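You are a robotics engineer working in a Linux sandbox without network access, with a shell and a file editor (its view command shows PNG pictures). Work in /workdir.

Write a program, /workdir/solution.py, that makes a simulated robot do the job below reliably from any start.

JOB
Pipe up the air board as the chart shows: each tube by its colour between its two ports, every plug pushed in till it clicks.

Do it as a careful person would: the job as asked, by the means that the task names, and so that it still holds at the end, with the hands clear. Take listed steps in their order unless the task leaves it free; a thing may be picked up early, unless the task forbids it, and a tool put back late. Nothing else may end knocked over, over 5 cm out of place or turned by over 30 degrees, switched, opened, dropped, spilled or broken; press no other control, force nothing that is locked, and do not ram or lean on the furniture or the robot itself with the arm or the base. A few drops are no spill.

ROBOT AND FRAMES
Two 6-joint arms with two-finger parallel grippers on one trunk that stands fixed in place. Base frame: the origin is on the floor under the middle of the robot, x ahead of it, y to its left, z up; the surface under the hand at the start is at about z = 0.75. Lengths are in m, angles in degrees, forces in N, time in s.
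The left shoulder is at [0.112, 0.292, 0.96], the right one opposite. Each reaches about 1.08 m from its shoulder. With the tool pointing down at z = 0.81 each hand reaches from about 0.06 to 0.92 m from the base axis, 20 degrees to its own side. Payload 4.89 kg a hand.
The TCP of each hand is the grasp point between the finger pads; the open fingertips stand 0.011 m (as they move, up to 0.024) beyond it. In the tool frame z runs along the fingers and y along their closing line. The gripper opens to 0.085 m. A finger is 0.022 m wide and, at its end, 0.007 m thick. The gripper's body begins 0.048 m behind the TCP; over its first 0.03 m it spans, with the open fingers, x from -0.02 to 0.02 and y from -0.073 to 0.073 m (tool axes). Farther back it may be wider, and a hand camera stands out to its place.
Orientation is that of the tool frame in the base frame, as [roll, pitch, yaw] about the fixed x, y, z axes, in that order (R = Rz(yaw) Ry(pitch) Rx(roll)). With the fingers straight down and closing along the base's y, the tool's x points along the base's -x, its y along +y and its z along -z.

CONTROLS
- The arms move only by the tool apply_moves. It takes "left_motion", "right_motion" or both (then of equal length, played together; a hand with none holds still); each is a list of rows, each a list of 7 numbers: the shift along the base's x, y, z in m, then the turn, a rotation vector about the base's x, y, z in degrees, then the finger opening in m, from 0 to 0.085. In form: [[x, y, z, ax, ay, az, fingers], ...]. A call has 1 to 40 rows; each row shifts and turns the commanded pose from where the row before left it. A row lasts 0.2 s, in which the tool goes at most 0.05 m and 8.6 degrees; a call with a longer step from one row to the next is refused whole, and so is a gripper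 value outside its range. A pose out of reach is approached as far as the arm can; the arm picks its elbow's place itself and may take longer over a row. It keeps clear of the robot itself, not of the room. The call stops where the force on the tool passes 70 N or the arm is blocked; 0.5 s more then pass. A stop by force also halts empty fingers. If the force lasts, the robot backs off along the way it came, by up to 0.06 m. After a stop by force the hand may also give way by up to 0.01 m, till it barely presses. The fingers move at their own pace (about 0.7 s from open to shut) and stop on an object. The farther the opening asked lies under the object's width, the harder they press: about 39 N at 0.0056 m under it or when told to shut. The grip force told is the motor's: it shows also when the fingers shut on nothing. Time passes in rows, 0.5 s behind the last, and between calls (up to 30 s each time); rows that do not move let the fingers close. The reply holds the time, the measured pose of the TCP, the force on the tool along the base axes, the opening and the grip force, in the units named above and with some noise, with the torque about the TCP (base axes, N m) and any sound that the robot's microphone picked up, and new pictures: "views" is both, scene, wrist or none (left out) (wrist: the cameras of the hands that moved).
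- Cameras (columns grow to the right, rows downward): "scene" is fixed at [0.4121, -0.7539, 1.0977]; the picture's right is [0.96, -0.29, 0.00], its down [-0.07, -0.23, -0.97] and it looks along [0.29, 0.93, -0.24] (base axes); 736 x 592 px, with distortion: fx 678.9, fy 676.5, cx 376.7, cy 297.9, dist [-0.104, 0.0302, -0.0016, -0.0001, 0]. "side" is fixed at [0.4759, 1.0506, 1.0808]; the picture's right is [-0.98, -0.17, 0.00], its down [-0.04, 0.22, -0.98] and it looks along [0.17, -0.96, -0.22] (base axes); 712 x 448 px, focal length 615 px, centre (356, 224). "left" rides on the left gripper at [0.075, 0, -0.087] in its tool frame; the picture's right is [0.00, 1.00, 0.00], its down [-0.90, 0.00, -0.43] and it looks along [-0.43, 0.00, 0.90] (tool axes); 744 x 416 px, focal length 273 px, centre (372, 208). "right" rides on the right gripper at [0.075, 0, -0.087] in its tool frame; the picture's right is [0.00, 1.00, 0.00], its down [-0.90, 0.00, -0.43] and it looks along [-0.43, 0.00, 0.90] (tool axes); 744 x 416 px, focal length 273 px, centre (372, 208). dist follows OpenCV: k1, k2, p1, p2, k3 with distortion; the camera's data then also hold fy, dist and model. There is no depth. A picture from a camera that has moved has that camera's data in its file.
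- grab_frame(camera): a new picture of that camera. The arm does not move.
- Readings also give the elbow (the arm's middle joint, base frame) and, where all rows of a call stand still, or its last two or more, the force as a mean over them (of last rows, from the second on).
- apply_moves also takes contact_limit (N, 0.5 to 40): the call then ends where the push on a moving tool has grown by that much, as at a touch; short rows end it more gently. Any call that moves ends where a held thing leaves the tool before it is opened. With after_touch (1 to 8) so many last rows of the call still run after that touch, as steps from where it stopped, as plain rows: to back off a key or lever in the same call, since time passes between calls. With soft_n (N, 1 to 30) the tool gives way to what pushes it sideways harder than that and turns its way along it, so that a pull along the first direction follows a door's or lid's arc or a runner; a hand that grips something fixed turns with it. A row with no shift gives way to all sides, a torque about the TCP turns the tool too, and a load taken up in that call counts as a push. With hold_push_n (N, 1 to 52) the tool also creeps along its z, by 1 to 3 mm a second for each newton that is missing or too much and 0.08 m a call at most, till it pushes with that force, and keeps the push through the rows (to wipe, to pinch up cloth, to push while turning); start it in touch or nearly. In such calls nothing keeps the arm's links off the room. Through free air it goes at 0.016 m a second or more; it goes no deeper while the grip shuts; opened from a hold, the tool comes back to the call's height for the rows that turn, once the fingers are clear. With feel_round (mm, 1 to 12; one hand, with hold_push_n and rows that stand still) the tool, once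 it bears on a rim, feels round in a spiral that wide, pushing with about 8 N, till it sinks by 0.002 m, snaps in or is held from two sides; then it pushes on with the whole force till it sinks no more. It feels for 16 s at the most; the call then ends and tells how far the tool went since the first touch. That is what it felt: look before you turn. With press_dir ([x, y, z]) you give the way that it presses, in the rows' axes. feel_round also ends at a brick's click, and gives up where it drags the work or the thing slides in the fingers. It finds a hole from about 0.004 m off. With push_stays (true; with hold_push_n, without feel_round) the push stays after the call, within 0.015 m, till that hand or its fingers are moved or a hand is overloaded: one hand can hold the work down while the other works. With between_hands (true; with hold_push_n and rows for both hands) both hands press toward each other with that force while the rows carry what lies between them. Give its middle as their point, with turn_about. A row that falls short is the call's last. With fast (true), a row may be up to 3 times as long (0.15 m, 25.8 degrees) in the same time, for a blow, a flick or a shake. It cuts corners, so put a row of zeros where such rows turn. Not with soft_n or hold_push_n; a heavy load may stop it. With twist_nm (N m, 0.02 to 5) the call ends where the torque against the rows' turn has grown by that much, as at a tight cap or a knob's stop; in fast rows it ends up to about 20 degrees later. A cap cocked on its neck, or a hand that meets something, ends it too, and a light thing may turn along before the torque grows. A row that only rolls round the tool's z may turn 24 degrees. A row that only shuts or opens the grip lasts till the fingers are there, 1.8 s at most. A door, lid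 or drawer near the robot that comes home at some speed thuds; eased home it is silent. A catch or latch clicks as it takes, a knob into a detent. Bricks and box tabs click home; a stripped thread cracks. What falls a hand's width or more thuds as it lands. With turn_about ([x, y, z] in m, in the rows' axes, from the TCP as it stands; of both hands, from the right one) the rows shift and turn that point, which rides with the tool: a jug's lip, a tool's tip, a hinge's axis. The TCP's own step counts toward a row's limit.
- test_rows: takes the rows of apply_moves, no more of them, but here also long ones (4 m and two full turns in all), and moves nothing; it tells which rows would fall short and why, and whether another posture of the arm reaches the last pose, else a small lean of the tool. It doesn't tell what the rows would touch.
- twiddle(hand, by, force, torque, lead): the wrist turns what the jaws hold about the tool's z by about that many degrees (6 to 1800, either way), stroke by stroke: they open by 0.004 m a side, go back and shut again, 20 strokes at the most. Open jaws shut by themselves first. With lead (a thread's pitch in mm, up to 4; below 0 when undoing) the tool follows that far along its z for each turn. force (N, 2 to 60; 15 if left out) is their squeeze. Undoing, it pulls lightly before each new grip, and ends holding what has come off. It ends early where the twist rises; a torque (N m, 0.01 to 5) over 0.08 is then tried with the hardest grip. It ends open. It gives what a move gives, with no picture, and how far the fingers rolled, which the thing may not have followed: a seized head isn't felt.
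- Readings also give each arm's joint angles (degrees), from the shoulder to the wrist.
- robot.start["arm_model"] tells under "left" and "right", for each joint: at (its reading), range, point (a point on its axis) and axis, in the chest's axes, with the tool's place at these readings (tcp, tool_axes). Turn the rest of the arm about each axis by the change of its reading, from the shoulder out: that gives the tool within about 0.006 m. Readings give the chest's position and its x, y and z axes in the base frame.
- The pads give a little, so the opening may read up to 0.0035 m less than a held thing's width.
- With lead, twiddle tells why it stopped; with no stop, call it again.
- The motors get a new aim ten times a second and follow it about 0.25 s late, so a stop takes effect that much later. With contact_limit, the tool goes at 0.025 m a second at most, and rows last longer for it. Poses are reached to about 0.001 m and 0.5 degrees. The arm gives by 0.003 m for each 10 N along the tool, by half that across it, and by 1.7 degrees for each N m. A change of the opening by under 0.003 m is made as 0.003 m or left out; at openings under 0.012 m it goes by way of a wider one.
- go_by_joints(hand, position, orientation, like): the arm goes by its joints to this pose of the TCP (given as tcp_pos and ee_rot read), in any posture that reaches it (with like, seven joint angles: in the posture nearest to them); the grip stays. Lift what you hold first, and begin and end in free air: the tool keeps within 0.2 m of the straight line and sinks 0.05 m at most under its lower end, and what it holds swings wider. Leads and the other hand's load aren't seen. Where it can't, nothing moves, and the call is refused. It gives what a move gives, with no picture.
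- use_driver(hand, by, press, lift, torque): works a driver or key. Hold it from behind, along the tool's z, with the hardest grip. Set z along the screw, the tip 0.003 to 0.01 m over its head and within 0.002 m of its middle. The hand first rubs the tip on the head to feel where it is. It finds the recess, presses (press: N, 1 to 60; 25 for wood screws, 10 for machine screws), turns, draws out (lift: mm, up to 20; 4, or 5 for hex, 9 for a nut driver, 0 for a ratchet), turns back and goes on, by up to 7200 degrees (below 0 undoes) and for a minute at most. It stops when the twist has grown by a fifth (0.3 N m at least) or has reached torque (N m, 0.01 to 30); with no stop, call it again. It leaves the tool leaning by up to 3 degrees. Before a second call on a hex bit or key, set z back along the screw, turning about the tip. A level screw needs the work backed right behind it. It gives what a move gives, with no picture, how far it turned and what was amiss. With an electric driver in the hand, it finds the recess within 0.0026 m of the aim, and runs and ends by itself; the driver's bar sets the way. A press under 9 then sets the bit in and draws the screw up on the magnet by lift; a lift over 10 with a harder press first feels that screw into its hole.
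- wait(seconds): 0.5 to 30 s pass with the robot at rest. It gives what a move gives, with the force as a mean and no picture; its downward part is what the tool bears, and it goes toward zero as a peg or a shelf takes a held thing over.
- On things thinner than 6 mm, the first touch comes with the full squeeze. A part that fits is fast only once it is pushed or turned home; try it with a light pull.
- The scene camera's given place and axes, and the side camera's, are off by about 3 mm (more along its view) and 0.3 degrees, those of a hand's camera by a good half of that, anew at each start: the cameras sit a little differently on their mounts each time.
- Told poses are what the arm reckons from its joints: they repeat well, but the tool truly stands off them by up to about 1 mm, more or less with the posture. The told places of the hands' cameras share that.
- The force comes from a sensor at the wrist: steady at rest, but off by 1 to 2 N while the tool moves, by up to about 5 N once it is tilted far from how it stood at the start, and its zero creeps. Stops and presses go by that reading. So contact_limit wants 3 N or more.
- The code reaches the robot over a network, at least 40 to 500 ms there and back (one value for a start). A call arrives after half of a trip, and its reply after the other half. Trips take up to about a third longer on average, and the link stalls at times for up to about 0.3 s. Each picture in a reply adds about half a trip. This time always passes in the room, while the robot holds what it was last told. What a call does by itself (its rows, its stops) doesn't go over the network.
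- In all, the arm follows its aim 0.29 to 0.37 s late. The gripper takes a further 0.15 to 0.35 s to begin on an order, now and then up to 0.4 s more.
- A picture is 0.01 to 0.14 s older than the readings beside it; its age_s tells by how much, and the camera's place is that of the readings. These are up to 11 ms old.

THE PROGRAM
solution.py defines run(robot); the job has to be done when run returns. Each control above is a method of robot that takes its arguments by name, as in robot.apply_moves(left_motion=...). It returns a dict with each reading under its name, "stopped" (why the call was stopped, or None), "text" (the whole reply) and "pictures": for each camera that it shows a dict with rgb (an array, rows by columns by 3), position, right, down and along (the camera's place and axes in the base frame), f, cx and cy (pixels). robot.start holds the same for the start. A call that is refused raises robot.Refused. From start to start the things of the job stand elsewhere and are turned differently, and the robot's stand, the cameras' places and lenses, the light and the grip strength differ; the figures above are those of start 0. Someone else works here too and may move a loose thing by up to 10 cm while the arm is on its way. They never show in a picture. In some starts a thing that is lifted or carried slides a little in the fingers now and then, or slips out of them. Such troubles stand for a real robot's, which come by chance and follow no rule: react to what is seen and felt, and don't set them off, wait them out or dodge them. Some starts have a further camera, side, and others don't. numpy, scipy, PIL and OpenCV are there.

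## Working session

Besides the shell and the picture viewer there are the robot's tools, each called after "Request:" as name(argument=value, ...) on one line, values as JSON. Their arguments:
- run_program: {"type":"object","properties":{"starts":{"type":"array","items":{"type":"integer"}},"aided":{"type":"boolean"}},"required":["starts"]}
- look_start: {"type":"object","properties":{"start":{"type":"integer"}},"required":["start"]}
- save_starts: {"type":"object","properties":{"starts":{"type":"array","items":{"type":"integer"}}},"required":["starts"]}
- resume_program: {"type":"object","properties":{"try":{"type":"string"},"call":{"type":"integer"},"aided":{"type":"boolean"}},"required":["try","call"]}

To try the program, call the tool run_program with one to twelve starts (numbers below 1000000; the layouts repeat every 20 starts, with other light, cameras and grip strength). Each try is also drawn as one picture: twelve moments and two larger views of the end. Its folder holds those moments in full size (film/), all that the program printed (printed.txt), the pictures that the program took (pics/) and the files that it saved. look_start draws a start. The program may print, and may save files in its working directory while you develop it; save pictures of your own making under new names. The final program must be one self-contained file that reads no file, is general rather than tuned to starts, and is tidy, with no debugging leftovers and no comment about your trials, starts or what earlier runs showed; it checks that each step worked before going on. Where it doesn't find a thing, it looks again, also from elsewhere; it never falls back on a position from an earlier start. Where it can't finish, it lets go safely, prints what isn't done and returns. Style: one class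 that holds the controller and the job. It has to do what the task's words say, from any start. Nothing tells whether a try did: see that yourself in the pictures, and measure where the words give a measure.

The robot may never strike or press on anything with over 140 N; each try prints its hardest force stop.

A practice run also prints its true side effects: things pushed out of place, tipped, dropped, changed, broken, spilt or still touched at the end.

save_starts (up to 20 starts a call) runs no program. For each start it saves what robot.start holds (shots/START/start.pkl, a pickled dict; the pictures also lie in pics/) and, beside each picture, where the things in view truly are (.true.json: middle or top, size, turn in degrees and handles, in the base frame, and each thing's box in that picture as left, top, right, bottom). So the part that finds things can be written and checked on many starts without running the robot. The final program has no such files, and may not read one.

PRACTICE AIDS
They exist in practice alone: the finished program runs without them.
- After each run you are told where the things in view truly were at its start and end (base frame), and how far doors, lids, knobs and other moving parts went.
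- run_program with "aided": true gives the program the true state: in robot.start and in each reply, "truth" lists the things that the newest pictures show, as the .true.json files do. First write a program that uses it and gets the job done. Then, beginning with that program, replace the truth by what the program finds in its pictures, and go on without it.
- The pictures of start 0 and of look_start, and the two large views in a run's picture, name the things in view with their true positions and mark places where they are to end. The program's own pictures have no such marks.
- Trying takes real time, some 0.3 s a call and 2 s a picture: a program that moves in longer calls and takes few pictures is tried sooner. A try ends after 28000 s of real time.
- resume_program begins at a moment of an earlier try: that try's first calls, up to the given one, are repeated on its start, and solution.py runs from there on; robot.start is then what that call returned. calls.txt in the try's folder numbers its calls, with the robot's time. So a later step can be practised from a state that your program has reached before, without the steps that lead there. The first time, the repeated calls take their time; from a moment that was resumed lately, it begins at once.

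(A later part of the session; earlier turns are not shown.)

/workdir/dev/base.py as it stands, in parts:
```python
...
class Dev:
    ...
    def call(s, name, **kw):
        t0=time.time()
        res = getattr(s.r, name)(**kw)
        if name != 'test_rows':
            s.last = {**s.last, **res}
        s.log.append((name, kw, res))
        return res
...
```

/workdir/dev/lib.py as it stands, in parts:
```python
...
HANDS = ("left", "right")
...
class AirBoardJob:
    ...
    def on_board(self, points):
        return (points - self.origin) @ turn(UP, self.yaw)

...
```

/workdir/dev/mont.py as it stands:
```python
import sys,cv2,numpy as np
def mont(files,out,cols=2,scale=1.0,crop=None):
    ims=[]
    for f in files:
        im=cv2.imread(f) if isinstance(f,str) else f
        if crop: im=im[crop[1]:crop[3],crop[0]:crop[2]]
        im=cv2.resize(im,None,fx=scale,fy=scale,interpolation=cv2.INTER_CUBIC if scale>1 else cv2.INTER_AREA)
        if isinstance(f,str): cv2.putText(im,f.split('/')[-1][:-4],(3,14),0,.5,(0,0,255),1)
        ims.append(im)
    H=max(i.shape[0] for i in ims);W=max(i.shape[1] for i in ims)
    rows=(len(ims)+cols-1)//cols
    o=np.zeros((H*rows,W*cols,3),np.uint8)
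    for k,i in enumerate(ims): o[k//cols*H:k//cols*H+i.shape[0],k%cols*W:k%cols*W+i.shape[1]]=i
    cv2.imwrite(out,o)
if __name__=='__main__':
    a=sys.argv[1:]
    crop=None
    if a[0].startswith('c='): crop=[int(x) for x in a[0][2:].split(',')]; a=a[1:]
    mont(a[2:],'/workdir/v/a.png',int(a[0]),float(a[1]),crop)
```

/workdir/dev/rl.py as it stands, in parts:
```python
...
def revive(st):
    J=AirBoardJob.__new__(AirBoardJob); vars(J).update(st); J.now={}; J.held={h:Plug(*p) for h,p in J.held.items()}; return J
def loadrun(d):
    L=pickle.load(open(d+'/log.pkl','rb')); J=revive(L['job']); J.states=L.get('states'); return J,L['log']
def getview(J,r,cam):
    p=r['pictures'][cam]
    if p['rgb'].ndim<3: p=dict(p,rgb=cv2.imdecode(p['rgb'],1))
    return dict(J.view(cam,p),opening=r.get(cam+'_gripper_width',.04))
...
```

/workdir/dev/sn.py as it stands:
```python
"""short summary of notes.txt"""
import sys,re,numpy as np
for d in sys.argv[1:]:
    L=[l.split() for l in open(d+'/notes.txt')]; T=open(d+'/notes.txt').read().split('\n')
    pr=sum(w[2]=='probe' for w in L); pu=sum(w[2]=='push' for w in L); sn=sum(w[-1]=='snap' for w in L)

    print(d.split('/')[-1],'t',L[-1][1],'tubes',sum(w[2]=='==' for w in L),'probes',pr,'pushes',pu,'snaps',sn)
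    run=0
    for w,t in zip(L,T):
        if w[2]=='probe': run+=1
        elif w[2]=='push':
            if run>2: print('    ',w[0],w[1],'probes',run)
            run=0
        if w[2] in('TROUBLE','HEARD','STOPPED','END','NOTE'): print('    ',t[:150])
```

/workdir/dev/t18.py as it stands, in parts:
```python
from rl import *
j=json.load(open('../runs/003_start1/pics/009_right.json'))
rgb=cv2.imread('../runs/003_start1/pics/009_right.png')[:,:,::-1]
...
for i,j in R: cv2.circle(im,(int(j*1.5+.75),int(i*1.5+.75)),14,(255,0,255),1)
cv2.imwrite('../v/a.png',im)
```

Request:
run_program(starts=[20,21,22,23], aided=true)

```text
start 20: the program ran to its end; ended at 1524 s after 685 calls; force stops 0; side effects: none; picture: runs/011_start20/film.png
truly, at the start (base frame, m): red air tube middle [0.725, 0.313, 0.763]; red tube plug middle [0.579, 0.313, 0.765], turned -90.0 degrees; red tube plug middle [0.871, 0.313, 0.765], turned -90.0 degrees; yellow air tube middle [0.725, -0.173, 0.763]; yellow tube plug middle [0.579, -0.173, 0.765], turned -90.0 degrees; yellow tube plug middle [0.871, -0.173, 0.765], turned -90.0 degrees; blue air tube middle [0.725, -0.093, 0.763]; blue tube plug middle [0.579, -0.093, 0.765], turned -90.0 degrees; blue tube plug middle [0.871, -0.093, 0.765], turned -90.0 degrees; blue air tube middle [0.725, 0.393, 0.763]; blue tube plug middle [0.579, 0.393, 0.765], turned -90.0 degrees; blue tube plug middle [0.871, 0.393, 0.765], turned -90.0 degrees; blue air tube middle [0.725, 0.433, 0.763]; blue tube plug middle [0.579, 0.433, 0.765], turned -90.0 degrees; blue tube plug middle [0.871, 0.433, 0.765], turned -90.0 degrees; black air tube middle [0.725, -0.133, 0.763]
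truly, at the end (base frame, m): red air tube middle [0.415, 0.065, 0.76]; red tube plug middle [0.449, -0.064, 0.756], turned 162.0 degrees; red tube plug middle [0.322, 0.17, 0.756], turned -130.0 degrees; yellow air tube middle [0.725, -0.173, 0.763]; yellow tube plug middle [0.579, -0.173, 0.765], turned -91.0 degrees; yellow tube plug middle [0.87, -0.173, 0.765], turned -90.0 degrees; blue air tube middle [0.758, 0.211, 0.892]; blue tube plug middle [0.71, 0.199, 0.809], turned -76.0 degrees; blue tube plug middle [0.81, 0.23, 0.825], turned 27.0 degrees; blue air tube middle [0.759, 0.062, 0.883]; blue tube plug middle [0.71, 0.131, 0.809], turned -69.0 degrees; blue tube plug middle [0.81, -0.009, 0.825], turned -177.0 degrees; blue air tube middle [0.663, 0.146, 0.887]; blue tube plug middle [0.61, 0.127, 0.815], turned -68.0 degrees; blue tube plug middle [0.71, 0.165, 0.809], turned 113.0 degrees; black air tube middle [0.766, 0.135, 0.887]
the plug slipped in the left hand
the plug slipped in the left hand
fake no hole
the plug slipped in the right hand
the plug slipped in the left hand
the plug slipped in the right hand
the plug slipped in the right hand
the plug slipped in the left hand
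the red plug was not seen at rest
the red plug was not seen at rest
the red plug was not seen at rest
the red plug was not seen at rest
the red plug was not seen at rest
the red plug was not seen at rest
the red plug was not seen at rest
the red plug was not seen at rest
the red plug was not seen at rest
the red plug was not seen at rest
the red plug was not seen at rest
the red plug was not seen at rest
too many steps failed
not done: red P-S, yellow X-T

start 21: the program ran to its end; ended at 1791 s after 804 calls; force stops 0; side effects: none; picture: runs/011_start21/film.png
truly, at the start (base frame, m): red air tube middle [0.625, 0.213, 0.763]; red tube plug middle [0.479, 0.213, 0.765], turned -90.0 degrees; red tube plug middle [0.771, 0.213, 0.765], turned -90.0 degrees; yellow air tube middle [0.625, -0.273, 0.763]; yellow tube plug middle [0.479, -0.273, 0.765], turned -90.0 degrees; yellow tube plug middle [0.771, -0.273, 0.765], turned -90.0 degrees; blue air tube middle [0.625, -0.193, 0.763]; blue tube plug middle [0.479, -0.193, 0.765], turned -90.0 degrees; blue tube plug middle [0.771, -0.193, 0.765], turned -90.0 degrees; blue air tube middle [0.625, 0.293, 0.763]; blue tube plug middle [0.479, 0.293, 0.765], turned -90.0 degrees; blue tube plug middle [0.771, 0.293, 0.765], turned -90.0 degrees; blue air tube middle [0.625, 0.333, 0.763]; blue tube plug middle [0.479, 0.333, 0.765], turned -90.0 degrees; blue tube plug middle [0.771, 0.333, 0.765], turned -90.0 degrees; black air tube middle [0.625, -0.233, 0.763]
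truly, at the end (base frame, m): red air tube middle [0.625, 0.213, 0.763]; red tube plug middle [0.48, 0.213, 0.765], turned -90.0 degrees; red tube plug middle [0.771, 0.213, 0.765], turned -90.0 degrees; yellow air tube middle [0.625, -0.273, 0.763]; yellow tube plug middle [0.479, -0.273, 0.765], turned -90.0 degrees; yellow tube plug middle [0.77, -0.273, 0.765], turned -90.0 degrees; blue air tube middle [0.562, 0.041, 0.888]; blue tube plug middle [0.61, 0.065, 0.809], turned 34.0 degrees; blue tube plug middle [0.51, 0.027, 0.816], turned 11.0 degrees; blue air tube middle [0.658, 0.112, 0.892]; blue tube plug middle [0.71, 0.13, 0.825], turned -163.0 degrees; blue tube plug middle [0.61, 0.099, 0.809], turned 114.0 degrees; blue air tube middle [0.659, -0.04, 0.883]; blue tube plug middle [0.611, 0.031, 0.809], turned -70.0 degrees; blue tube plug middle [0.71, -0.109, 0.825], turned -157.0 degrees; black air tube middle [0.667, 0.034, 0.887]
fake no hole
the plug slipped in the right hand
the plug slipped in the right hand
the plug slipped in the right hand
the plug slipped in the left hand
the blue plug was not seen at rest
the blue plug was not seen at rest
the plug has come out of port B
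the black plug was not seen at rest
the black plug was not seen at rest
the black plug was not seen at rest
the black plug was not seen at rest
the black plug was not seen at rest
the black plug was not seen at rest
the black plug was not seen at rest
the black plug was not seen at rest
the black plug was not seen at rest
the black plug was not seen at rest
the black plug was not seen at rest
the black plug was not seen at rest
the black plug was not seen at rest
too many steps failed
not done: black B-5, red P-S, yellow X-T

start 22: the program ran to its end; ended at 1884 s after 852 calls; force stops 0; side effects: none; picture: runs/011_start22/film.png
truly, at the start (base frame, m): red air tube middle [0.625, 0.163, 0.763]; red tube plug middle [0.479, 0.163, 0.765], turned -90.0 degrees; red tube plug middle [0.771, 0.163, 0.765], turned -90.0 degrees; yellow air tube middle [0.625, -0.323, 0.763]; yellow tube plug middle [0.479, -0.323, 0.765], turned -90.0 degrees; yellow tube plug middle [0.771, -0.323, 0.765], turned -90.0 degrees; blue air tube middle [0.625, -0.243, 0.763]; blue tube plug middle [0.479, -0.243, 0.765], turned -90.0 degrees; blue tube plug middle [0.771, -0.243, 0.765], turned -90.0 degrees; blue air tube middle [0.625, 0.243, 0.763]; blue tube plug middle [0.479, 0.243, 0.765], turned -90.0 degrees; blue tube plug middle [0.771, 0.243, 0.765], turned -90.0 degrees; blue air tube middle [0.625, 0.283, 0.763]; blue tube plug middle [0.479, 0.283, 0.765], turned -90.0 degrees; blue tube plug middle [0.771, 0.283, 0.765], turned -90.0 degrees; black air tube middle [0.625, -0.283, 0.763]
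truly, at the end (base frame, m): red air tube middle [0.625, 0.163, 0.763]; red tube plug middle [0.48, 0.163, 0.765], turned -89.0 degrees; red tube plug middle [0.771, 0.163, 0.765], turned -90.0 degrees; yellow air tube middle [0.625, -0.323, 0.763]; yellow tube plug middle [0.479, -0.323, 0.765], turned -90.0 degrees; yellow tube plug middle [0.771, -0.323, 0.765], turned -90.0 degrees; blue air tube middle [0.655, -0.091, 0.883]; blue tube plug middle [0.71, -0.159, 0.825], turned 30.0 degrees; blue tube plug middle [0.61, -0.019, 0.809], turned 145.0 degrees; blue air tube middle [0.658, 0.061, 0.892]; blue tube plug middle [0.71, 0.08, 0.824], turned -158.0 degrees; blue tube plug middle [0.61, 0.049, 0.809], turned 113.0 degrees; blue air tube middle [0.563, -0.004, 0.887]; blue tube plug middle [0.51, -0.023, 0.815], turned -1.0 degrees; blue tube plug middle [0.61, 0.015, 0.809], turned 50.0 degrees; black air tube middle [0.664, -0.015, 0.888]
the plug slipped in the left hand
fake no hole
the plug slipped in the left hand
the blue plug was not seen at rest
the plug did not click into port 1
the plug slipped in the left hand
the plug slipped in the left hand
the plug slipped in the right hand
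the left hand fell short of its aim
the plug slipped in the right hand
the black plug was not seen at rest
the black plug was not seen at rest
the black plug was not seen at rest
the black plug was not seen at rest
the black plug was not seen at rest
the black plug was not seen at rest
the black plug was not seen at rest
the black plug was not seen at rest
the black plug was not seen at rest
the black plug was not seen at rest
too many steps failed
not done: black B-5, red P-S, yellow X-T

start 23: the program ran to its end; ended at 1252 s after 589 calls; force stops 0; side effects: air blue a on the floor; air blue b is still touched; picture: runs/011_start23/film.png
truly, at the start (base frame, m): red air tube middle [0.675, 0.263, 0.763]; red tube plug middle [0.529, 0.263, 0.765], turned -90.0 degrees; red tube plug middle [0.821, 0.263, 0.765], turned -90.0 degrees; yellow air tube middle [0.675, -0.223, 0.763]; yellow tube plug middle [0.529, -0.223, 0.765], turned -90.0 degrees; yellow tube plug middle [0.821, -0.223, 0.765], turned -90.0 degrees; blue air tube middle [0.675, -0.143, 0.763]; blue tube plug middle [0.529, -0.143, 0.765], turned -90.0 degrees; blue tube plug middle [0.821, -0.143, 0.765], turned -90.0 degrees; blue air tube middle [0.675, 0.343, 0.763]; blue tube plug middle [0.529, 0.343, 0.765], turned -90.0 degrees; blue tube plug middle [0.821, 0.343, 0.765], turned -90.0 degrees; blue air tube middle [0.675, 0.383, 0.763]; blue tube plug middle [0.529, 0.383, 0.765], turned -90.0 degrees; blue tube plug middle [0.821, 0.383, 0.765], turned -90.0 degrees; black air tube middle [0.675, -0.183, 0.763]
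truly, at the end (base frame, m): red air tube middle [0.675, 0.263, 0.763]; red tube plug middle [0.53, 0.263, 0.765], turned -90.0 degrees; red tube plug middle [0.82, 0.263, 0.765], turned -90.0 degrees; yellow air tube middle [0.675, -0.223, 0.763]; yellow tube plug middle [0.529, -0.223, 0.765], turned -90.0 degrees; yellow tube plug middle [0.821, -0.223, 0.765], turned -90.0 degrees; blue air tube middle [0.147, -0.116, 0.1]; blue tube plug middle [0.262, -0.114, 0.014], turned -80.0 degrees; blue tube plug middle [0.015, -0.119, 0.147], turned -90.0 degrees; blue air tube middle [0.707, 0.162, 0.892]; blue tube plug middle [0.76, 0.18, 0.824], turned -160.0 degrees; blue tube plug middle [0.66, 0.149, 0.809], turned 113.0 degrees; blue air tube middle [0.71, 0.012, 0.883]; blue tube plug middle [0.76, -0.06, 0.825], turned 25.0 degrees; blue tube plug middle [0.66, 0.081, 0.808], turned 111.0 degrees; black air tube middle [0.717, 0.086, 0.887]
the plug slipped in the left hand
the plug has come out of port 6
the plug slipped in the right hand
the blue plug was not seen at rest
the blue plug was not seen at rest
the plug slipped in the right hand
no loose blue tube was found
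no loose blue tube was found
the blue plug was not seen at rest
the blue plug was not seen at rest
no loose blue tube was found
no loose blue tube was found
no loose blue tube was found
no loose blue tube was found
the blue plug was not seen at rest
no loose blue tube was found
no loose blue tube was found
no loose blue tube was found
the blue plug was not seen at rest
no loose blue tube was found
no loose blue tube was found
too many steps failed
not done: blue A-2, black B-5, red P-S, yellow X-T
```

```bash
cd /workdir && python3 dev/sn.py runs/011_start* | cut -c1-130 | awk '!/not seen at rest|no loose/ || c[$0~/rest/]++<0 {print}' ; grep -h -E "lines|tint" runs/011_start20/notes.txt | cut -c1-260 | head -10;  grep -h -E "lines" runs/011_start2[123]/notes.txt | cut -c1-260
```

```text
011_start20 t 1524 tubes 26 probes 20 pushes 14 snaps 14
     0 0 NOTE plan 6329 [np.str_('both'), np.str_('withdraw'), np.str_('nohole'), np.str_('carry'), np.str_('hang'), np.str_('read
     32 71 NOTE fault both
     34 76 HEARD thud, thud
     35 78 TROUBLE the plug slipped in the left hand
     90 191 probes 7
     117 239 NOTE fault withdraw
     120 246 TROUBLE the plug slipped in the left hand
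     214 438 NOTE fault nohole
     214 438 TROUBLE fake no hole
     222 455 HEARD pop
     290 592 NOTE fault carry
     293 601 TROUBLE the plug slipped in the right hand
     338 695 NOTE fault hang
     340 700 HEARD thud
     341 703 TROUBLE the plug slipped in the left hand
     419 867 NOTE fault ready
     422 875 TROUBLE the plug slipped in the right hand
     504 1050 NOTE fault anchor
     507 1057 TROUBLE the plug slipped in the right hand
     515 1074 HEARD pop
     517 1078 STOPPED stopped in row 5 (left hand): the held thing left the tool; the commanded pose is now the measured one
     517 1078 TROUBLE the plug slipped in the left hand
     684 1524 END
011_start21 t 1791 tubes 26 probes 16 pushes 15 snaps 14
     0 0 NOTE plan 8273 [np.str_('nohole'), np.str_('carry'), np.str_('hang'), np.str_('ready'), np.str_('anchor'), np.str_('pull'
     43 92 NOTE fault nohole
     43 92 TROUBLE fake no hole
     51 109 HEARD pop
     119 242 NOTE fault carry
     122 251 TROUBLE the plug slipped in the right hand
     167 336 NOTE fault hang
     169 341 HEARD thud
     170 344 TROUBLE the plug slipped in the right hand
     246 499 NOTE fault ready
     249 506 TROUBLE the plug slipped in the right hand
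     333 686 NOTE fault anchor
     336 693 TROUBLE the plug slipped in the left hand
     348 719 HEARD pop
     421 886 probes 3
     466 976 NOTE fault pull
     472 990 HEARD pop
     478 998 TROUBLE open B
     484 1014 HEARD pop
     803 1791 END
011_start22 t 1884 tubes 25 probes 14 pushes 16 snaps 13
     0 0 NOTE plan 9429 [np.str_('withdraw'), np.str_('nohole'), np.str_('carry'), np.str_('hang'), np.str_('ready'), np.str_('anc
     15 32 NOTE fault withdraw
     17 38 HEARD thud
     18 41 TROUBLE the plug slipped in the left hand
     110 231 NOTE fault nohole
     110 231 TROUBLE fake no hole
     118 247 HEARD pop
     188 388 NOTE fault carry
     191 396 TROUBLE the plug slipped in the left hand
     228 480 TROUBLE the plug did not click into port 1
     236 497 HEARD pop
     307 644 NOTE fault hang
     309 649 HEARD thud
     310 652 TROUBLE the plug slipped in the left hand
     331 696 HEARD thud
     331 696 STOPPED stopped in row 13 (left hand): the held thing left the tool; the commanded pose is now the measured one
     331 696 TROUBLE the plug slipped in the left hand
     411 868 NOTE fault ready
     414 875 TROUBLE the plug slipped in the right hand
     483 1022 TROUBLE the left hand fell short of its aim
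     504 1076 NOTE fault anchor
     507 1083 TROUBLE the plug slipped in the right hand
     519 1110 HEARD pop
     851 1884 END
011_start23 t 1252 tubes 25 probes 11 pushes 11 snaps 11
     0 0 NOTE plan 6230 [np.str_('both'), np.str_('pull'), np.str_('anchor'), np.str_('withdraw'), np.str_('hang'), np.str_('hang'
     33 72 NOTE fault both
     35 76 HEARD thud, thud
     36 79 TROUBLE the plug slipped in the left hand
     141 303 NOTE fault pull
     147 316 HEARD pop
     153 325 TROUBLE open 6
     159 342 HEARD pop
     235 498 NOTE fault anchor
     238 505 TROUBLE the plug slipped in the right hand
     246 521 HEARD pop
     332 709 NOTE fault withdraw
     335 717 TROUBLE the plug slipped in the right hand
     356 764 HEARD thud, thud
     588 1252 END
4 12 tint PS [ 0.39 -0.2  -0.19]
4 12 tint A2 [-0.36  0.04  0.32]
4 12 tint B5 [-0.02 -0.01  0.02]
4 12 tint XT [ 0.28  0.14 -0.42]
4 12 tint 1C [-0.34  0.03  0.31]
4 12 tint 3F [-0.2   0.01  0.19]
4 12 tint 4D [-0.02 -0.01  0.04]
4 12 tint 6E [-0.02 -0.01  0.02]
4 12 lines [(1.7, 'black', '4D'), (1.65, 'black', 'B5'), (0.9, 'red', 'PS'), (0.87, 'blue', '1C'), (0.79, 'blue', 'A2'), (0.74, 'black', '6E'), (0.63, 'yellow', 'XT'), (0.25, 'blue', '3F'), (0.05, 'black', 'BE'), (0.04, 'black', 'S4')]
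4 12 tint PS [ 0.65 -0.29 -0.36]
4 11 lines [(0.96, 'black', '6E'), (0.89, 'black', 'B5'), (0.85, 'black', '4D'), (0.56, 'red', 'PS'), (0.4, 'blue', 'A2'), (0.39, 'yellow', 'XT'), (0.37, 'blue', '3F'), (0.35, 'blue', '1C'), (0.04, 'black', 'AS'), (0.04, 'black', 'BE')]
4 11 lines [(2.75, 'black', '4D'), (2.4, 'black', 'B5'), (1.74, 'black', '6E'), (1.5, 'red', 'PS'), (1.06, 'blue', 'A2'), (1.04, 'blue', '1C'), (0.89, 'yellow', 'XT'), (0.36, 'blue', '3F'), (0.05, 'black', 'T3'), (0.04, 'blue', 'SF')]
4 12 lines [(2.23, 'black', 'B5'), (1.95, 'black', '6E'), (1.83, 'black', '4D'), (1.16, 'red', 'PS'), (0.92, 'blue', '3F'), (0.89, 'blue', 'A2'), (0.81, 'blue', '1C'), (0.78, 'yellow', 'XT'), (0.04, 'black', 'AS'), (0.03, 'black', 'S1')]
4 12 lines [(2.8, 'black', '6E'), (2.76, 'black', 'B5'), (2.67, 'black', '4D'), (1.55, 'red', 'PS'), (1.14, 'blue', 'A2'), (1.13, 'blue', '3F'), (1.09, 'blue', '1C'), (0.91, 'yellow', 'XT'), (0.05, 'black', 'BE'), (0.03, 'black', 'AS')]
4 12 lines [(2.0, 'black', 'B5'), (1.97, 'black', '4D'), (1.8, 'black', '6E'), (1.21, 'red', 'PS'), (0.97, 'blue', '1C'), (0.85, 'blue', 'A2'), (0.79, 'blue', '3F'), (0.77, 'yellow', 'XT'), (0.06, 'black', 'S4'), (0.05, 'blue', 'S3')]
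4 12 lines [(2.08, 'black', '6E'), (1.93, 'black', '4D'), (1.71, 'black', 'B5'), (1.13, 'red', 'PS'), (0.81, 'blue', 'A2'), (0.74, 'blue', '1C'), (0.65, 'blue', '3F'), (0.62, 'yellow', 'XT'), (0.05, 'black', 'T6'), (0.04, 'blue', 'S3')]
```

```bash
cd /workdir && python3 - <<'E'
import glob,numpy as np
S=[];O=[]
for f in glob.glob('runs/011_start*/notes.txt'):
    for l in open(f):
        w=l.split()
        if w[2]=='inspect':
            for t in w[3:]:
                n,v=t.split(':'); v=[float(x) for x in v.split('/')]
                (S if '*' in n else O).append((max(v),min(v),n,f[9:16],w[0]))
print('seated',len(S),sorted(S,reverse=True)[:10]); print('open',len(O),sorted(O)[:10]); print(np.percentile([o[0] for o in O],[1,5,25,50]))
E
grep -h probe runs/011_start*/notes.txt | awk '{$1=$1};1' | cut -d' ' -f4- | awk -F'[][]' '{split($4,a," "); if (a[3]>-4.5) print}'; grep -h -c probe runs/011_start*/notes.txt
```

```text
seated 302 [(0.94, 0.91, 'B*', 'start21', '478'), (0.93, 0.9, '6*', 'start23', '153'), (0.61, 0.49, '3*', 'start21', '478'), (0.61, 0.47, '2*', 'start21', '342'), (0.61, 0.45, '6*', 'start22', '337'), (0.61, 0.38, '6*', 'start23', '449'), (0.6, 0.5, '3*', 'start21', '427'), (0.6, 0.5, '3*', 'start21', '342'), (0.6, 0.48, '2*', 'start21', '427'), (0.6, 0.48, '1*', 'start21', '478')]
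open 402 [(0.58, 0.48, 'E', 'start21', '91'), (0.75, 0.45, 'E', 'start20', '106'), (0.75, 0.45, 'E', 'start23', '103'), (0.76, 0.3, 'E', 'start20', '126'), (0.77, 0.49, 'E', 'start22', '72'), (0.78, 0.71, 'C', 'start21', '91'), (0.79, 0.73, 'C', 'start21', '176'), (0.79, 0.75, 'C', 'start21', '155'), (0.81, 0.72, 'F', 'start23', '196'), (0.81, 0.73, 'F', 'start23', '103')]
[0.7701 0.8305 0.93   0.94  ]
D left [0. 0.] [-0.15 0. 0.42]
D left [0. 2.] [-0.15 2.3 0.92]
D left [-0. -2.] [ 0.11 -1.67 1.03]
D left [-1.8 1. ] [-1.34 1.54 0.99]
D left [ 1.8 -1. ] [ 2.15 -0.93 0.9 ]
D left [1.8 1. ] [1.86 1.23 1.03]
A left [-0.2 -0.18] [-0.03 -0.1 -0.88]
A left [-2.2 -0.18] [-2.13 -0.05 -0.68]
20
16
14
11
```

```bash
cd /workdir && sed -i 's/spy.note(.NOTE plan.,seed,plan)/spy.note("NOTE plan",seed,*plan)/' dev/e8.py; awk '$1>=504 && $1<=580' runs/011_start20/notes.txt | grep -v inspect | cut -c1-110 | head -70
```

```text
504 1050 NOTE fault anchor
507 1057 TROUBLE the plug slipped in the right hand
509 1060 == red ['P', 'S']
515 1074 HEARD pop
517 1078 STOPPED stopped in row 5 (left hand): the held thing left the tool; the commanded pose is now the mea
517 1078 TROUBLE the plug slipped in the left hand
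521 1087 == red ['P', 'S']
526 1102 TROUBLE the red plug was not seen at rest
529 1110 == red ['P', 'S']
538 1133 cand red [-208.71  -39.42    6.5 ] 0.41 1.11
538 1133 cand red [-230.44  -61.58    6.5 ] 0.12 0.61
538 1133 cand red [-245.27  -65.53    6.5 ] 0.08 0.57
538 1133 cand red [-208.94  -47.4     6.5 ] 0.64 1.28
538 1133 cand red [-268.01 -288.      6.5 ] 0.62 0.98
538 1133 cand red [-230.95  -70.39    6.5 ] 0.2 0.81
538 1133 cand red [-264.75 -142.73    6.5 ] 0.15 0.51
538 1133 cand red [-288.32 -200.44    6.5 ] 0.12 0.37
538 1133 cand red [-275.47 -166.31    6.5 ] 0.12 0.72
544 1146 pick right [-204.09  -44.71   -3.31] 18.5 True
551 1164 TROUBLE the red plug was not seen at rest
554 1171 == red ['P', 'S']
559 1187 TROUBLE the red plug was not seen at rest
562 1194 == red ['P', 'S']
567 1210 TROUBLE the red plug was not seen at rest
570 1217 == red ['P', 'S']
575 1233 TROUBLE the red plug was not seen at rest
578 1241 == red ['P', 'S']
```

```bash
cd /workdir/dev && cat > pv.py <<'E'
"""pv.py run scale cols call[:cam]... -> montage of logged pictures; with no calls lists them in a range a-b"""
from rl import *
d='../runs/'+sys.argv[1]; J,log=loadrun(d)
if '-' in sys.argv[2]:
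    a,b=map(int,sys.argv[2].split('-'))
    for k in range(a,b+1):
        n,kw,r=log[k-1]; K=revive(J.states[k-1]); s=f"{k} {n[:5]} {r.get('time')}"
        for h in HANDS:
            if h+'_motion' in kw: s+=f" {h[0]}{len(kw[h+'_motion'])} {np.round(J.on_board(np.array(r[h+'_tcp_pos']))*1000).astype(int)} w{r[h+'_gripper_width']*1000:.1f} F{np.linalg.norm(r[h+'_wrist_force']):.0f}"
        print(s,*(r.get('pictures') or {}),r.get('heard') or '',(r.get('stopped') or '')[:60])
else:
    ims=[]
    for a in sys.argv[4:]:
        k,_,c=a.partition(':'); P=log[int(k)-1][2]['pictures']
        for cam in ([{'l':'left','r':'right'}[c]] if c else P):
            im=cv2.imdecode(P[cam]['rgb'],1)[:,:,::-1].copy(); cv2.putText(im,f'{k}{cam[0]}',(5,30),0,1,(0,0,255),2); ims.append(im)
    mont(ims,'../v/a.png',int(sys.argv[3]),float(sys.argv[2]))
E
python3 pv.py 011_start20 507-545
```

```text
507 apply 1056.7 r8 [-122   52  142] w4.3 F3  
508 wait 1059.3  
509 apply 1060.3 l1 [-110  259  240] w20.9 F1  
510 apply 1061.2 r1 [-122   52  143] w4.3 F2  
511 apply 1062.6 r2 [-175   53  126] w4.9 F13  
512 apply 1066.4 l15 [-71 180 152] w23.9 F2  
513 apply 1070.1 l15 [-71 141  88] w23.9 F1  
514 apply 1071.5 l1 [-72 141  88] w12.4 F6  
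515 apply 1073.5 l6 [-73 138 229] w12.1 F5 r6 [-175   53  267] w4.3 F7 pop 
516 apply 1076.2 l10 [-251   79  232] w12.1 F7 r10 [-251  -81  232] w4.3 F9  
517 apply 1077.9 l5 [-270   74  111] w0.0 F1 r5 [-270  -90  221] w4.3 F1  stopped in row 5 (left hand): the held thing left the tool; 
518 wait 1080.5  
519 apply 1081.9 l1 [-270   74  111] w20.9 F1  
520 apply 1083.7 l5 [-270  101  241] w20.9 F1  
521 apply 1086.6 l11 [-111  259  240] w20.9 F1  
522 apply 1091.2 l19 [-270  240  220] w20.9 F2 r19 [-300 -201  420] w4.3 F1  
523 apply 1094.1 r11 [-271  -91  221] w4.3 F1  
524 apply 1097.1 l11 [-254   97  163] w40.0 F1 left  
525 apply 1100.2 l11 [-288   97  163] w40.0 F1 left  
526 apply 1102.5 l7 [-271  102  163] w40.0 F1 left  
527 wait 1105.3  
528 apply 1106.9 l4 [-273  134  239] w40.0 F1  
529 apply 1109.8 l11 [-111  259  239] w40.0 F1  
530 apply 1114.4 l19 [-271  239  219] w40.0 F2 r19 [-301 -201  420] w4.3 F1  
531 apply 1117.4 r11 [-271  -90  221] w4.3 F1  
532 apply 1119.5 l7 [-111  259  240] w40.0 F2  
533 apply 1123.1 r14 [-271 -159   27] w4.3 F4  
534 apply 1124.4 r1 [-271 -159   27] w40.3 F3  
535 apply 1125.4 l1 [-111  260  240] w40.0 F1  
536 apply 1128.0 r9 [-273  -93  240] w40.3 F3  
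537 apply 1131.1 r12 [-111 -260  241] w40.3 F1  
538 apply 1133.3 l7 [-271  119  170] w22.9 F1 r7 [-271 -121  170] w23.6 F1 right left  
539 apply 1135.9 l5 [-111  260  239] w22.9 F1 r5 [-185  -91  117] w23.6 F1  
540 apply 1137.3 r3 [-185  -92  117] w23.6 F1 right  
541 apply 1139.3 r5 [-229   -2  107] w23.6 F1 right  
542 apply 1141.2 r4 [-205  -45   67] w23.6 F1 right  
543 apply 1144.2 r8 [-206  -46   30] w23.6 F1  
544 apply 1146.3 r7 [-206  -45   15] w23.6 F2  stopped in row 7 (right hand): the force on the tool changed
545 apply 1147.3 r1 [-208  -46   16] w23.6 F1  
```

```bash
cd /workdir/dev && python3 pv.py 011_start20 546-560; python3 pv.py 011_start20 0.62 2 538:r 549 550 551
```

```text
546 apply 1148.9 r1 [-207  -46   16] w12.1 F1  
547 apply 1152.2 l13 [-271  239  219] w22.9 F1 r13 [-302 -201  419] w12.1 F1  
548 apply 1155.2 r11 [-273  -58  291] w12.1 F1  
549 apply 1158.2 l11 [-253  112  160] w40.0 F2 left  
550 apply 1161.4 l11 [-288  112  160] w40.0 F2 left  
551 apply 1163.6 l7 [-270  118  160] w40.0 F1 left  
552 wait 1166.4  
553 apply 1167.9 l4 [-271  150  239] w40.0 F1  
554 apply 1170.9 l11 [-110  259  239] w40.0 F1  
555 apply 1175.6 l19 [-271  239  218] w40.0 F1 r19 [-302 -201  421] w12.1 F1  
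556 apply 1178.5 r11 [-273  -57  291] w11.5 F1  
557 apply 1181.5 l11 [-253  112  159] w40.0 F1 left  
558 apply 1184.7 l11 [-288  112  159] w40.0 F1 left  
559 apply 1186.9 l7 [-270  118  159] w40.0 F1 left  
560 wait 1189.6  
```

View /workdir/v/a.png

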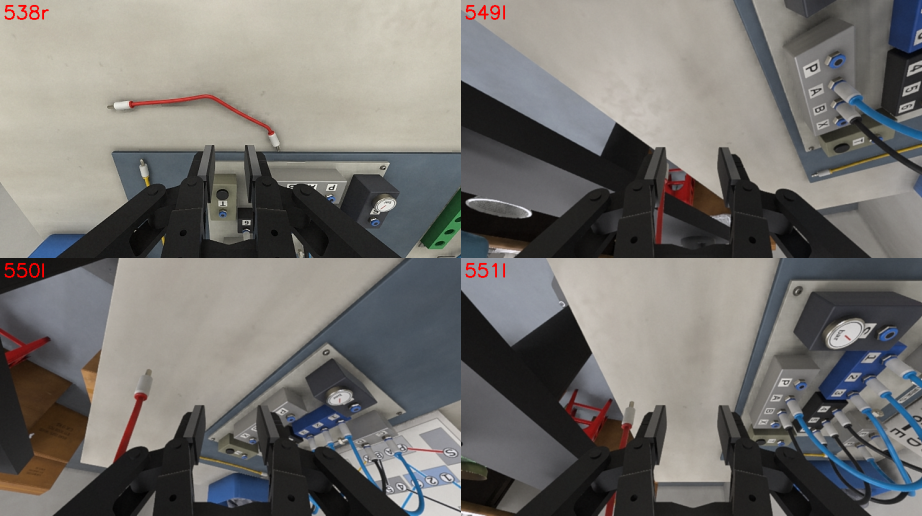

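```bash
cd /workdir/dev && python3 pv.py 011_start23 333-357; awk '$1>=332 && $1<=360' ../runs/011_start23/notes.txt | grep -v inspect | cut -c1-110 ; python3 pv.py 011_start21 484-494
```

```text
333 apply 711.3 l10 [-270  240  219] w23.5 F1 r10 [-266 -205  266] w12.1 F1  
334 apply 714.2 r8 [-266 -205  266] w40.0 F1  
335 apply 717.2 r8 [-266 -205  266] w0.0 F2  
336 wait 719.8  
337 apply 721.5 l5 [-288  266  240] w23.5 F1  
338 apply 723.6 l7 [-109  259  240] w23.5 F0  
339 apply 725.1 r1 [-266 -205  266] w20.9 F1  
340 apply 727.5 r4 [-111 -260  239] w20.9 F1  
341 apply 729.4 l6 [  0 120 229] w23.5 F0 r6 [   0 -119  230] w20.9 F1 right left  
342 apply 731.2 l4 [-110  260  239] w23.5 F0  
343 apply 733.5 r4 [-109 -260  240] w20.9 F1  
344 apply 735.6 l7 [-270  120  170] w23.5 F0 r7 [-270 -119  170] w24.0 F2 right left  
345 apply 738.5 l7 [-280  340  170] w23.5 F1 r7 [-279 -339  169] w24.0 F1 right left  
346 apply 741.0 l6 [-109  259  169] w23.5 F0 r6 [-110 -259  170] w24.0 F1 right left  
347 apply 743.4 l7 [110 280 169] w23.5 F0 r7 [ 111 -279  169] w24.0 F1 right left  
348 apply 746.6 l11 [-110  260  240] w23.5 F0 r11 [-323   -6  116] w24.0 F1  
349 apply 748.0 r3 [-323   -6  116] w24.0 F1 right  
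350 apply 750.0 r5 [-219   -1  101] w24.0 F1 right  
351 apply 751.7 r4 [-271    0   67] w24.0 F1 right  
352 apply 754.5 r8 [-270    1   30] w24.0 F1  
353 apply 756.8 r7 [-271    0   14] w24.0 F2  stopped in row 7 (right hand): the force on the tool changed
354 apply 757.8 r1 [-271    2   15] w24.0 F1  
355 apply 759.1 r1 [-270    3   15] w11.7 F2  
356 apply 763.8 l20 [-270  240  220] w23.5 F0 r20 [-299 -199  420] w12.1 F1 thud, thud 
357 apply 766.7 r11 [-270  -61  287] w12.1 F4  
332 709 NOTE fault withdraw
335 717 TROUBLE the plug slipped in the right hand
343 734 == blue ['3', 'F']
344 736 cand blue [-273.43    3.55    6.5 ] 0.49 1.16
344 736 cand blue [-238.79 -201.34    6.5 ] 0.54 1.0
344 736 cand blue [-273.45   -5.96    6.5 ] 0.53 1.14
344 736 cand blue [-277.09 -274.88    6.5 ] 0.47 0.99
344 736 cand blue [-260.82 -212.64    6.5 ] 0.36 0.61
344 736 cand blue [-294.96 -204.29    6.5 ] 0.21 0.55
344 736 cand blue [-278.95 -209.57    6.5 ] 0.18 0.67
345 738 cand blue [-276.7  -282.25    6.5 ] 0.51 1.03
345 738 cand blue [-238.52 -206.85    6.5 ] 0.5 0.87
345 738 cand blue [-259.97 -188.05    6.5 ] 0.29 0.6
345 738 cand blue [-262.64 -219.85    6.5 ] 0.27 0.62
345 738 cand blue [-391.97 -167.79    6.5 ] 0.19 0.31
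345 738 cand blue [-297.57 -183.86    6.5 ] 0.18 0.53
353 757 pick right [-270.99   -1.86   -2.09] 16.3 True
356 764 HEARD thud, thud
484 apply 1014.4 l16 [-300  199  419] w12.1 F1 r16 [-271 -240  218] w20.9 F2 pop 
485 apply 1017.3 l11 [-270   91  217] w12.1 F1  
486 apply 1020.2 r11 [-253  -96  162] w39.6 F1 right  
487 apply 1023.5 r11 [-288  -97  162] w39.6 F2 right  
488 apply 1024.9 r2 [-288  -97  162] w39.6 F2 right  
489 apply 1027.4 r7 [-255  -94  204] w39.6 F1 right  
490 apply 1029.9 r7 [-192  -92  238] w39.6 F1 right  
491 apply 1033.2 r11 [-289  -97  162] w39.6 F2 right  
492 apply 1034.6 r2 [-289  -97  162] w39.6 F2 right  
493 apply 1037.1 r7 [-253  -92  203] w39.6 F2 right  
494 apply 1039.6 r7 [-191  -91  237] w39.6 F1 right  
```

```bash
cd /workdir/dev && python3 pv.py 011_start23 358-392 | cut -c1-120; python3 pv.py 011_start23 0.5 3 344:r 358 359 360; ls ../runs/011_start23/film
```

```text
358 apply 769.6 l11 [-252  113  161] w39.6 F1 left  
359 apply 771.1 l2 [-252  113  161] w39.6 F1 left  
360 apply 774.4 l11 [-290   98  151] w39.6 F1 left  
361 apply 776.9 l7 [-267  112  159] w39.6 F1 left  
362 apply 779.0 l4 [-267   88   90] w39.6 F1  
363 apply 780.5 l1 [-267   88   90] w12.1 F1  
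364 apply 782.6 l7 [-269   91  221] w12.1 F0 r7 [-269  -86  104] w11.7 F5  
365 apply 784.0 r1 [-269  -86  104] w39.6 F5  
366 apply 785.1 r2 [-269 -134  153] w39.6 F5  
367 apply 787.4 r8 [-252  -95  163] w39.6 F3 right  
368 apply 788.8 r2 [-252  -95  163] w39.6 F4 right  
369 apply 792.0 r11 [-297  -74  148] w39.6 F3 right  
370 apply 794.5 r7 [-270  -92  164] w39.6 F3 right  
371 apply 796.5 r4 [-271  -69   95] w39.6 F4  
372 apply 798.0 r1 [-271  -69   95] w12.1 F4  
373 apply 802.4 l18 [-23  21 120] w12.1 F1 r18 [  85 -124  135] w12.1 F4  
374 apply 803.7 r3 [  84 -126  111] w12.1 F4  
375 apply 804.8 r2 [  84 -126  105] w12.1 F4  
376 apply 807.5 r10 [  85 -127   93] w12.1 F6  
377 apply 810.4 r11 [  85 -127   86] w12.1 F25 snap 
378 apply 811.7 r3 [  85 -127   86] w12.1 F8  
379 apply 813.5 r1 [  85 -127   86] w20.9 F4  
380 apply 815.0 r4 [  85 -164  149] w20.9 F4  
381 apply 818.5 r14 [-109 -260  239] w20.9 F1  
382 apply 819.4 l1 [-23  21 129] w12.1 F1  
383 apply 820.9 l3 [-23  20  97] w12.1 F2  
384 apply 822.0 l2 [-24  20  90] w12.1 F2  
385 apply 824.7 l10 [-23  20  78] w12.1 F6  
386 apply 827.6 l11 [-23  20  72] w12.1 F23 snap 
387 apply 829.1 l4 [-23  20  72] w12.1 F5  
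388 apply 830.8 l1 [-23  20  72] w20.9 F1  
389 apply 832.4 l4 [-61  20 134] w20.9 F2  
390 apply 835.0 l9 [-110  260  240] w20.9 F0  
391 apply 835.9 l1 [-110  260  240] w20.9 F0  
392 apply 836.8 r1 [-109 -260  239] w20.9 F1  
00_0s.png
01_48s.png
02_87s.png
03_148s.png
04_211s.png
05_328s.png
06_457s.png
07_661s.png
08_774s.png
09_956s.png
10_1119s.png
11_1252s.png
```

View /workdir/v/a.png

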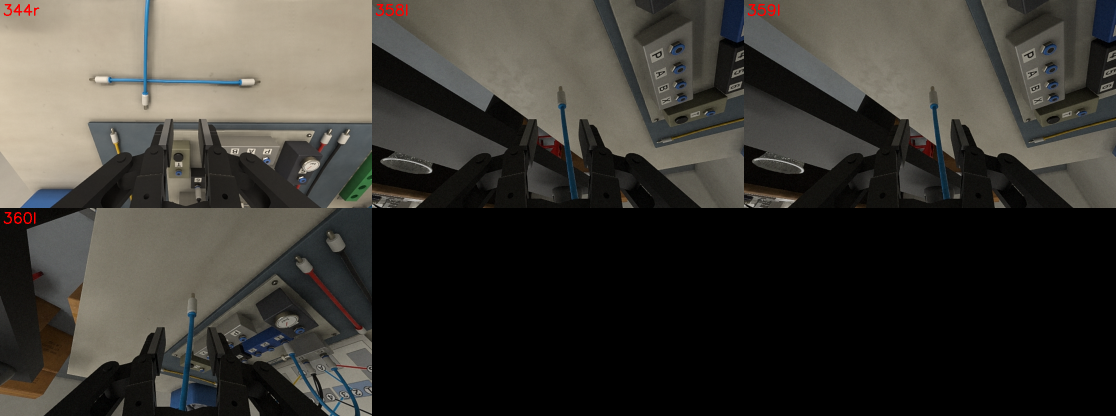

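```bash
cd /workdir/dev && python3 pv.py 011_start22 322-332 | cut -c1-150; awk '($1>=319 && $1<=332) || ($1>=205 && $1<=229) || ($1>=470 && $1<=483)' ../runs/011_start22/notes.txt | grep -v -E "inspect|cand" | cut -c1-110;  python3 pv.py 011_start22 220-229 | cut -c1-150; python3 pv.py 011_start22 480-484 | cut -c1-150; python3 pv.py 011_start22 0.5 3 319:l 324 326
```

```text
322 apply 677.7 l7 [109 280 170] w24.1 F0 r7 [ 109 -280  169] w23.7 F0 right left  
323 apply 680.5 l7 [-155  138  117] w24.1 F0 r7 [-111 -260  238] w23.7 F1  
324 apply 681.8 l3 [-154  138  117] w24.1 F0 left  
325 apply 683.9 l5 [-229   71  117] w24.1 F0 left  
326 apply 685.8 l4 [-192  102   71] w24.1 F0 left  
327 apply 688.6 l8 [-193  105   34] w24.1 F1  
328 apply 690.5 l7 [-193  104   24] w24.1 F1  stopped in row 6 (left hand): the force on the tool changed 
329 apply 691.5 l1 [-192  104   25] w24.1 F0  
330 apply 693.0 l1 [-192  104   25] w11.1 F0  
331 apply 696.2 l15 [-255  160  420] w0.0 F0 r15 [-271 -240  218] w23.7 F3 thud stopped in row 13 (left hand): the held thing left the tool;
332 wait 698.8  
216 456 probe C left [0.24 0.06] [ 0.57  0.02 -7.48]
217 459 push 24 [  0.59  -0.09 -13.94] [-5.  1. 22.] snap
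225 473 probe 1 right [0.11 0.09] [-0.34 -0.04 -8.6 ]
226 476 push 24 [ -0.04   0.43 -12.  ] [-0. -1. -1.] None
227 479 push 32 [  0.75   0.49 -16.49] [-2. -4. 22.] None
228 480 push 40 [  0.99   0.48 -16.86] [-3. -5. 28.] None
228 480 TROUBLE the plug did not click into port 1
328 690 pick left [-191.89  101.57    0.96] 23.1 True
331 696 HEARD thud
331 696 STOPPED stopped in row 13 (left hand): the held thing left the tool; the commanded pose is now the mea
331 696 TROUBLE the plug slipped in the left hand
483 1022 TROUBLE the left hand fell short of its aim
220 apply 463.3 l4 [ 85 166 150] w20.7 F1  
221 apply 466.8 l14 [-110  261  240] w20.7 F1  
222 apply 467.8 r1 [-23  88 128] w11.8 F1  
223 apply 469.1 r3 [-23  89  95] w11.8 F1  
224 apply 470.3 r2 [-23  89  89] w11.8 F1  
225 apply 473.0 r10 [-24  89  75] w11.8 F2  
226 apply 476.1 r11 [-23  89  72] w11.8 F1  stopped in row 11 (right hand): the force on the tool change
227 apply 479.1 r11 [-23  89  67] w11.8 F22  
228 apply 480.4 r3 [-23  89  67] w11.5 F28  
229 wait 483.0  
480 apply 1016.5 l7 [-271   83  107] w11.5 F0 r7 [-270  -92  220] w11.8 F1  
481 apply 1018.1 l1 [-271   83  107] w40.3 F1  
482 apply 1019.3 l2 [-271  133  156] w40.3 F1  
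483 apply 1021.8 l20 [-262  120  160] w40.3 F1 left  
484 wait 1024.5  
```

View /workdir/v/a.png

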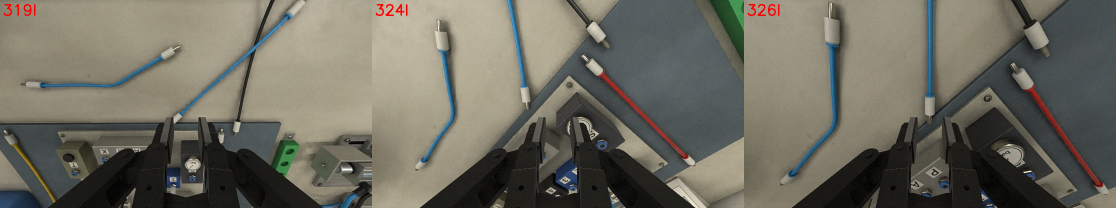

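```bash
cd /workdir && python3 dev/mont.py c=150,130,620,480 2 1.1 runs/010_start2/film/11_*.png runs/010_start7/film/11_*.png; python3 -c "
import cv2,glob; print(cv2.imread(glob.glob('runs/010_start2/film/11_*.png')[0]).shape, cv2.imread('runs/010_start2/film.png').shape)"
```

```text
(400, 640, 3) (1000, 1280, 3)
```

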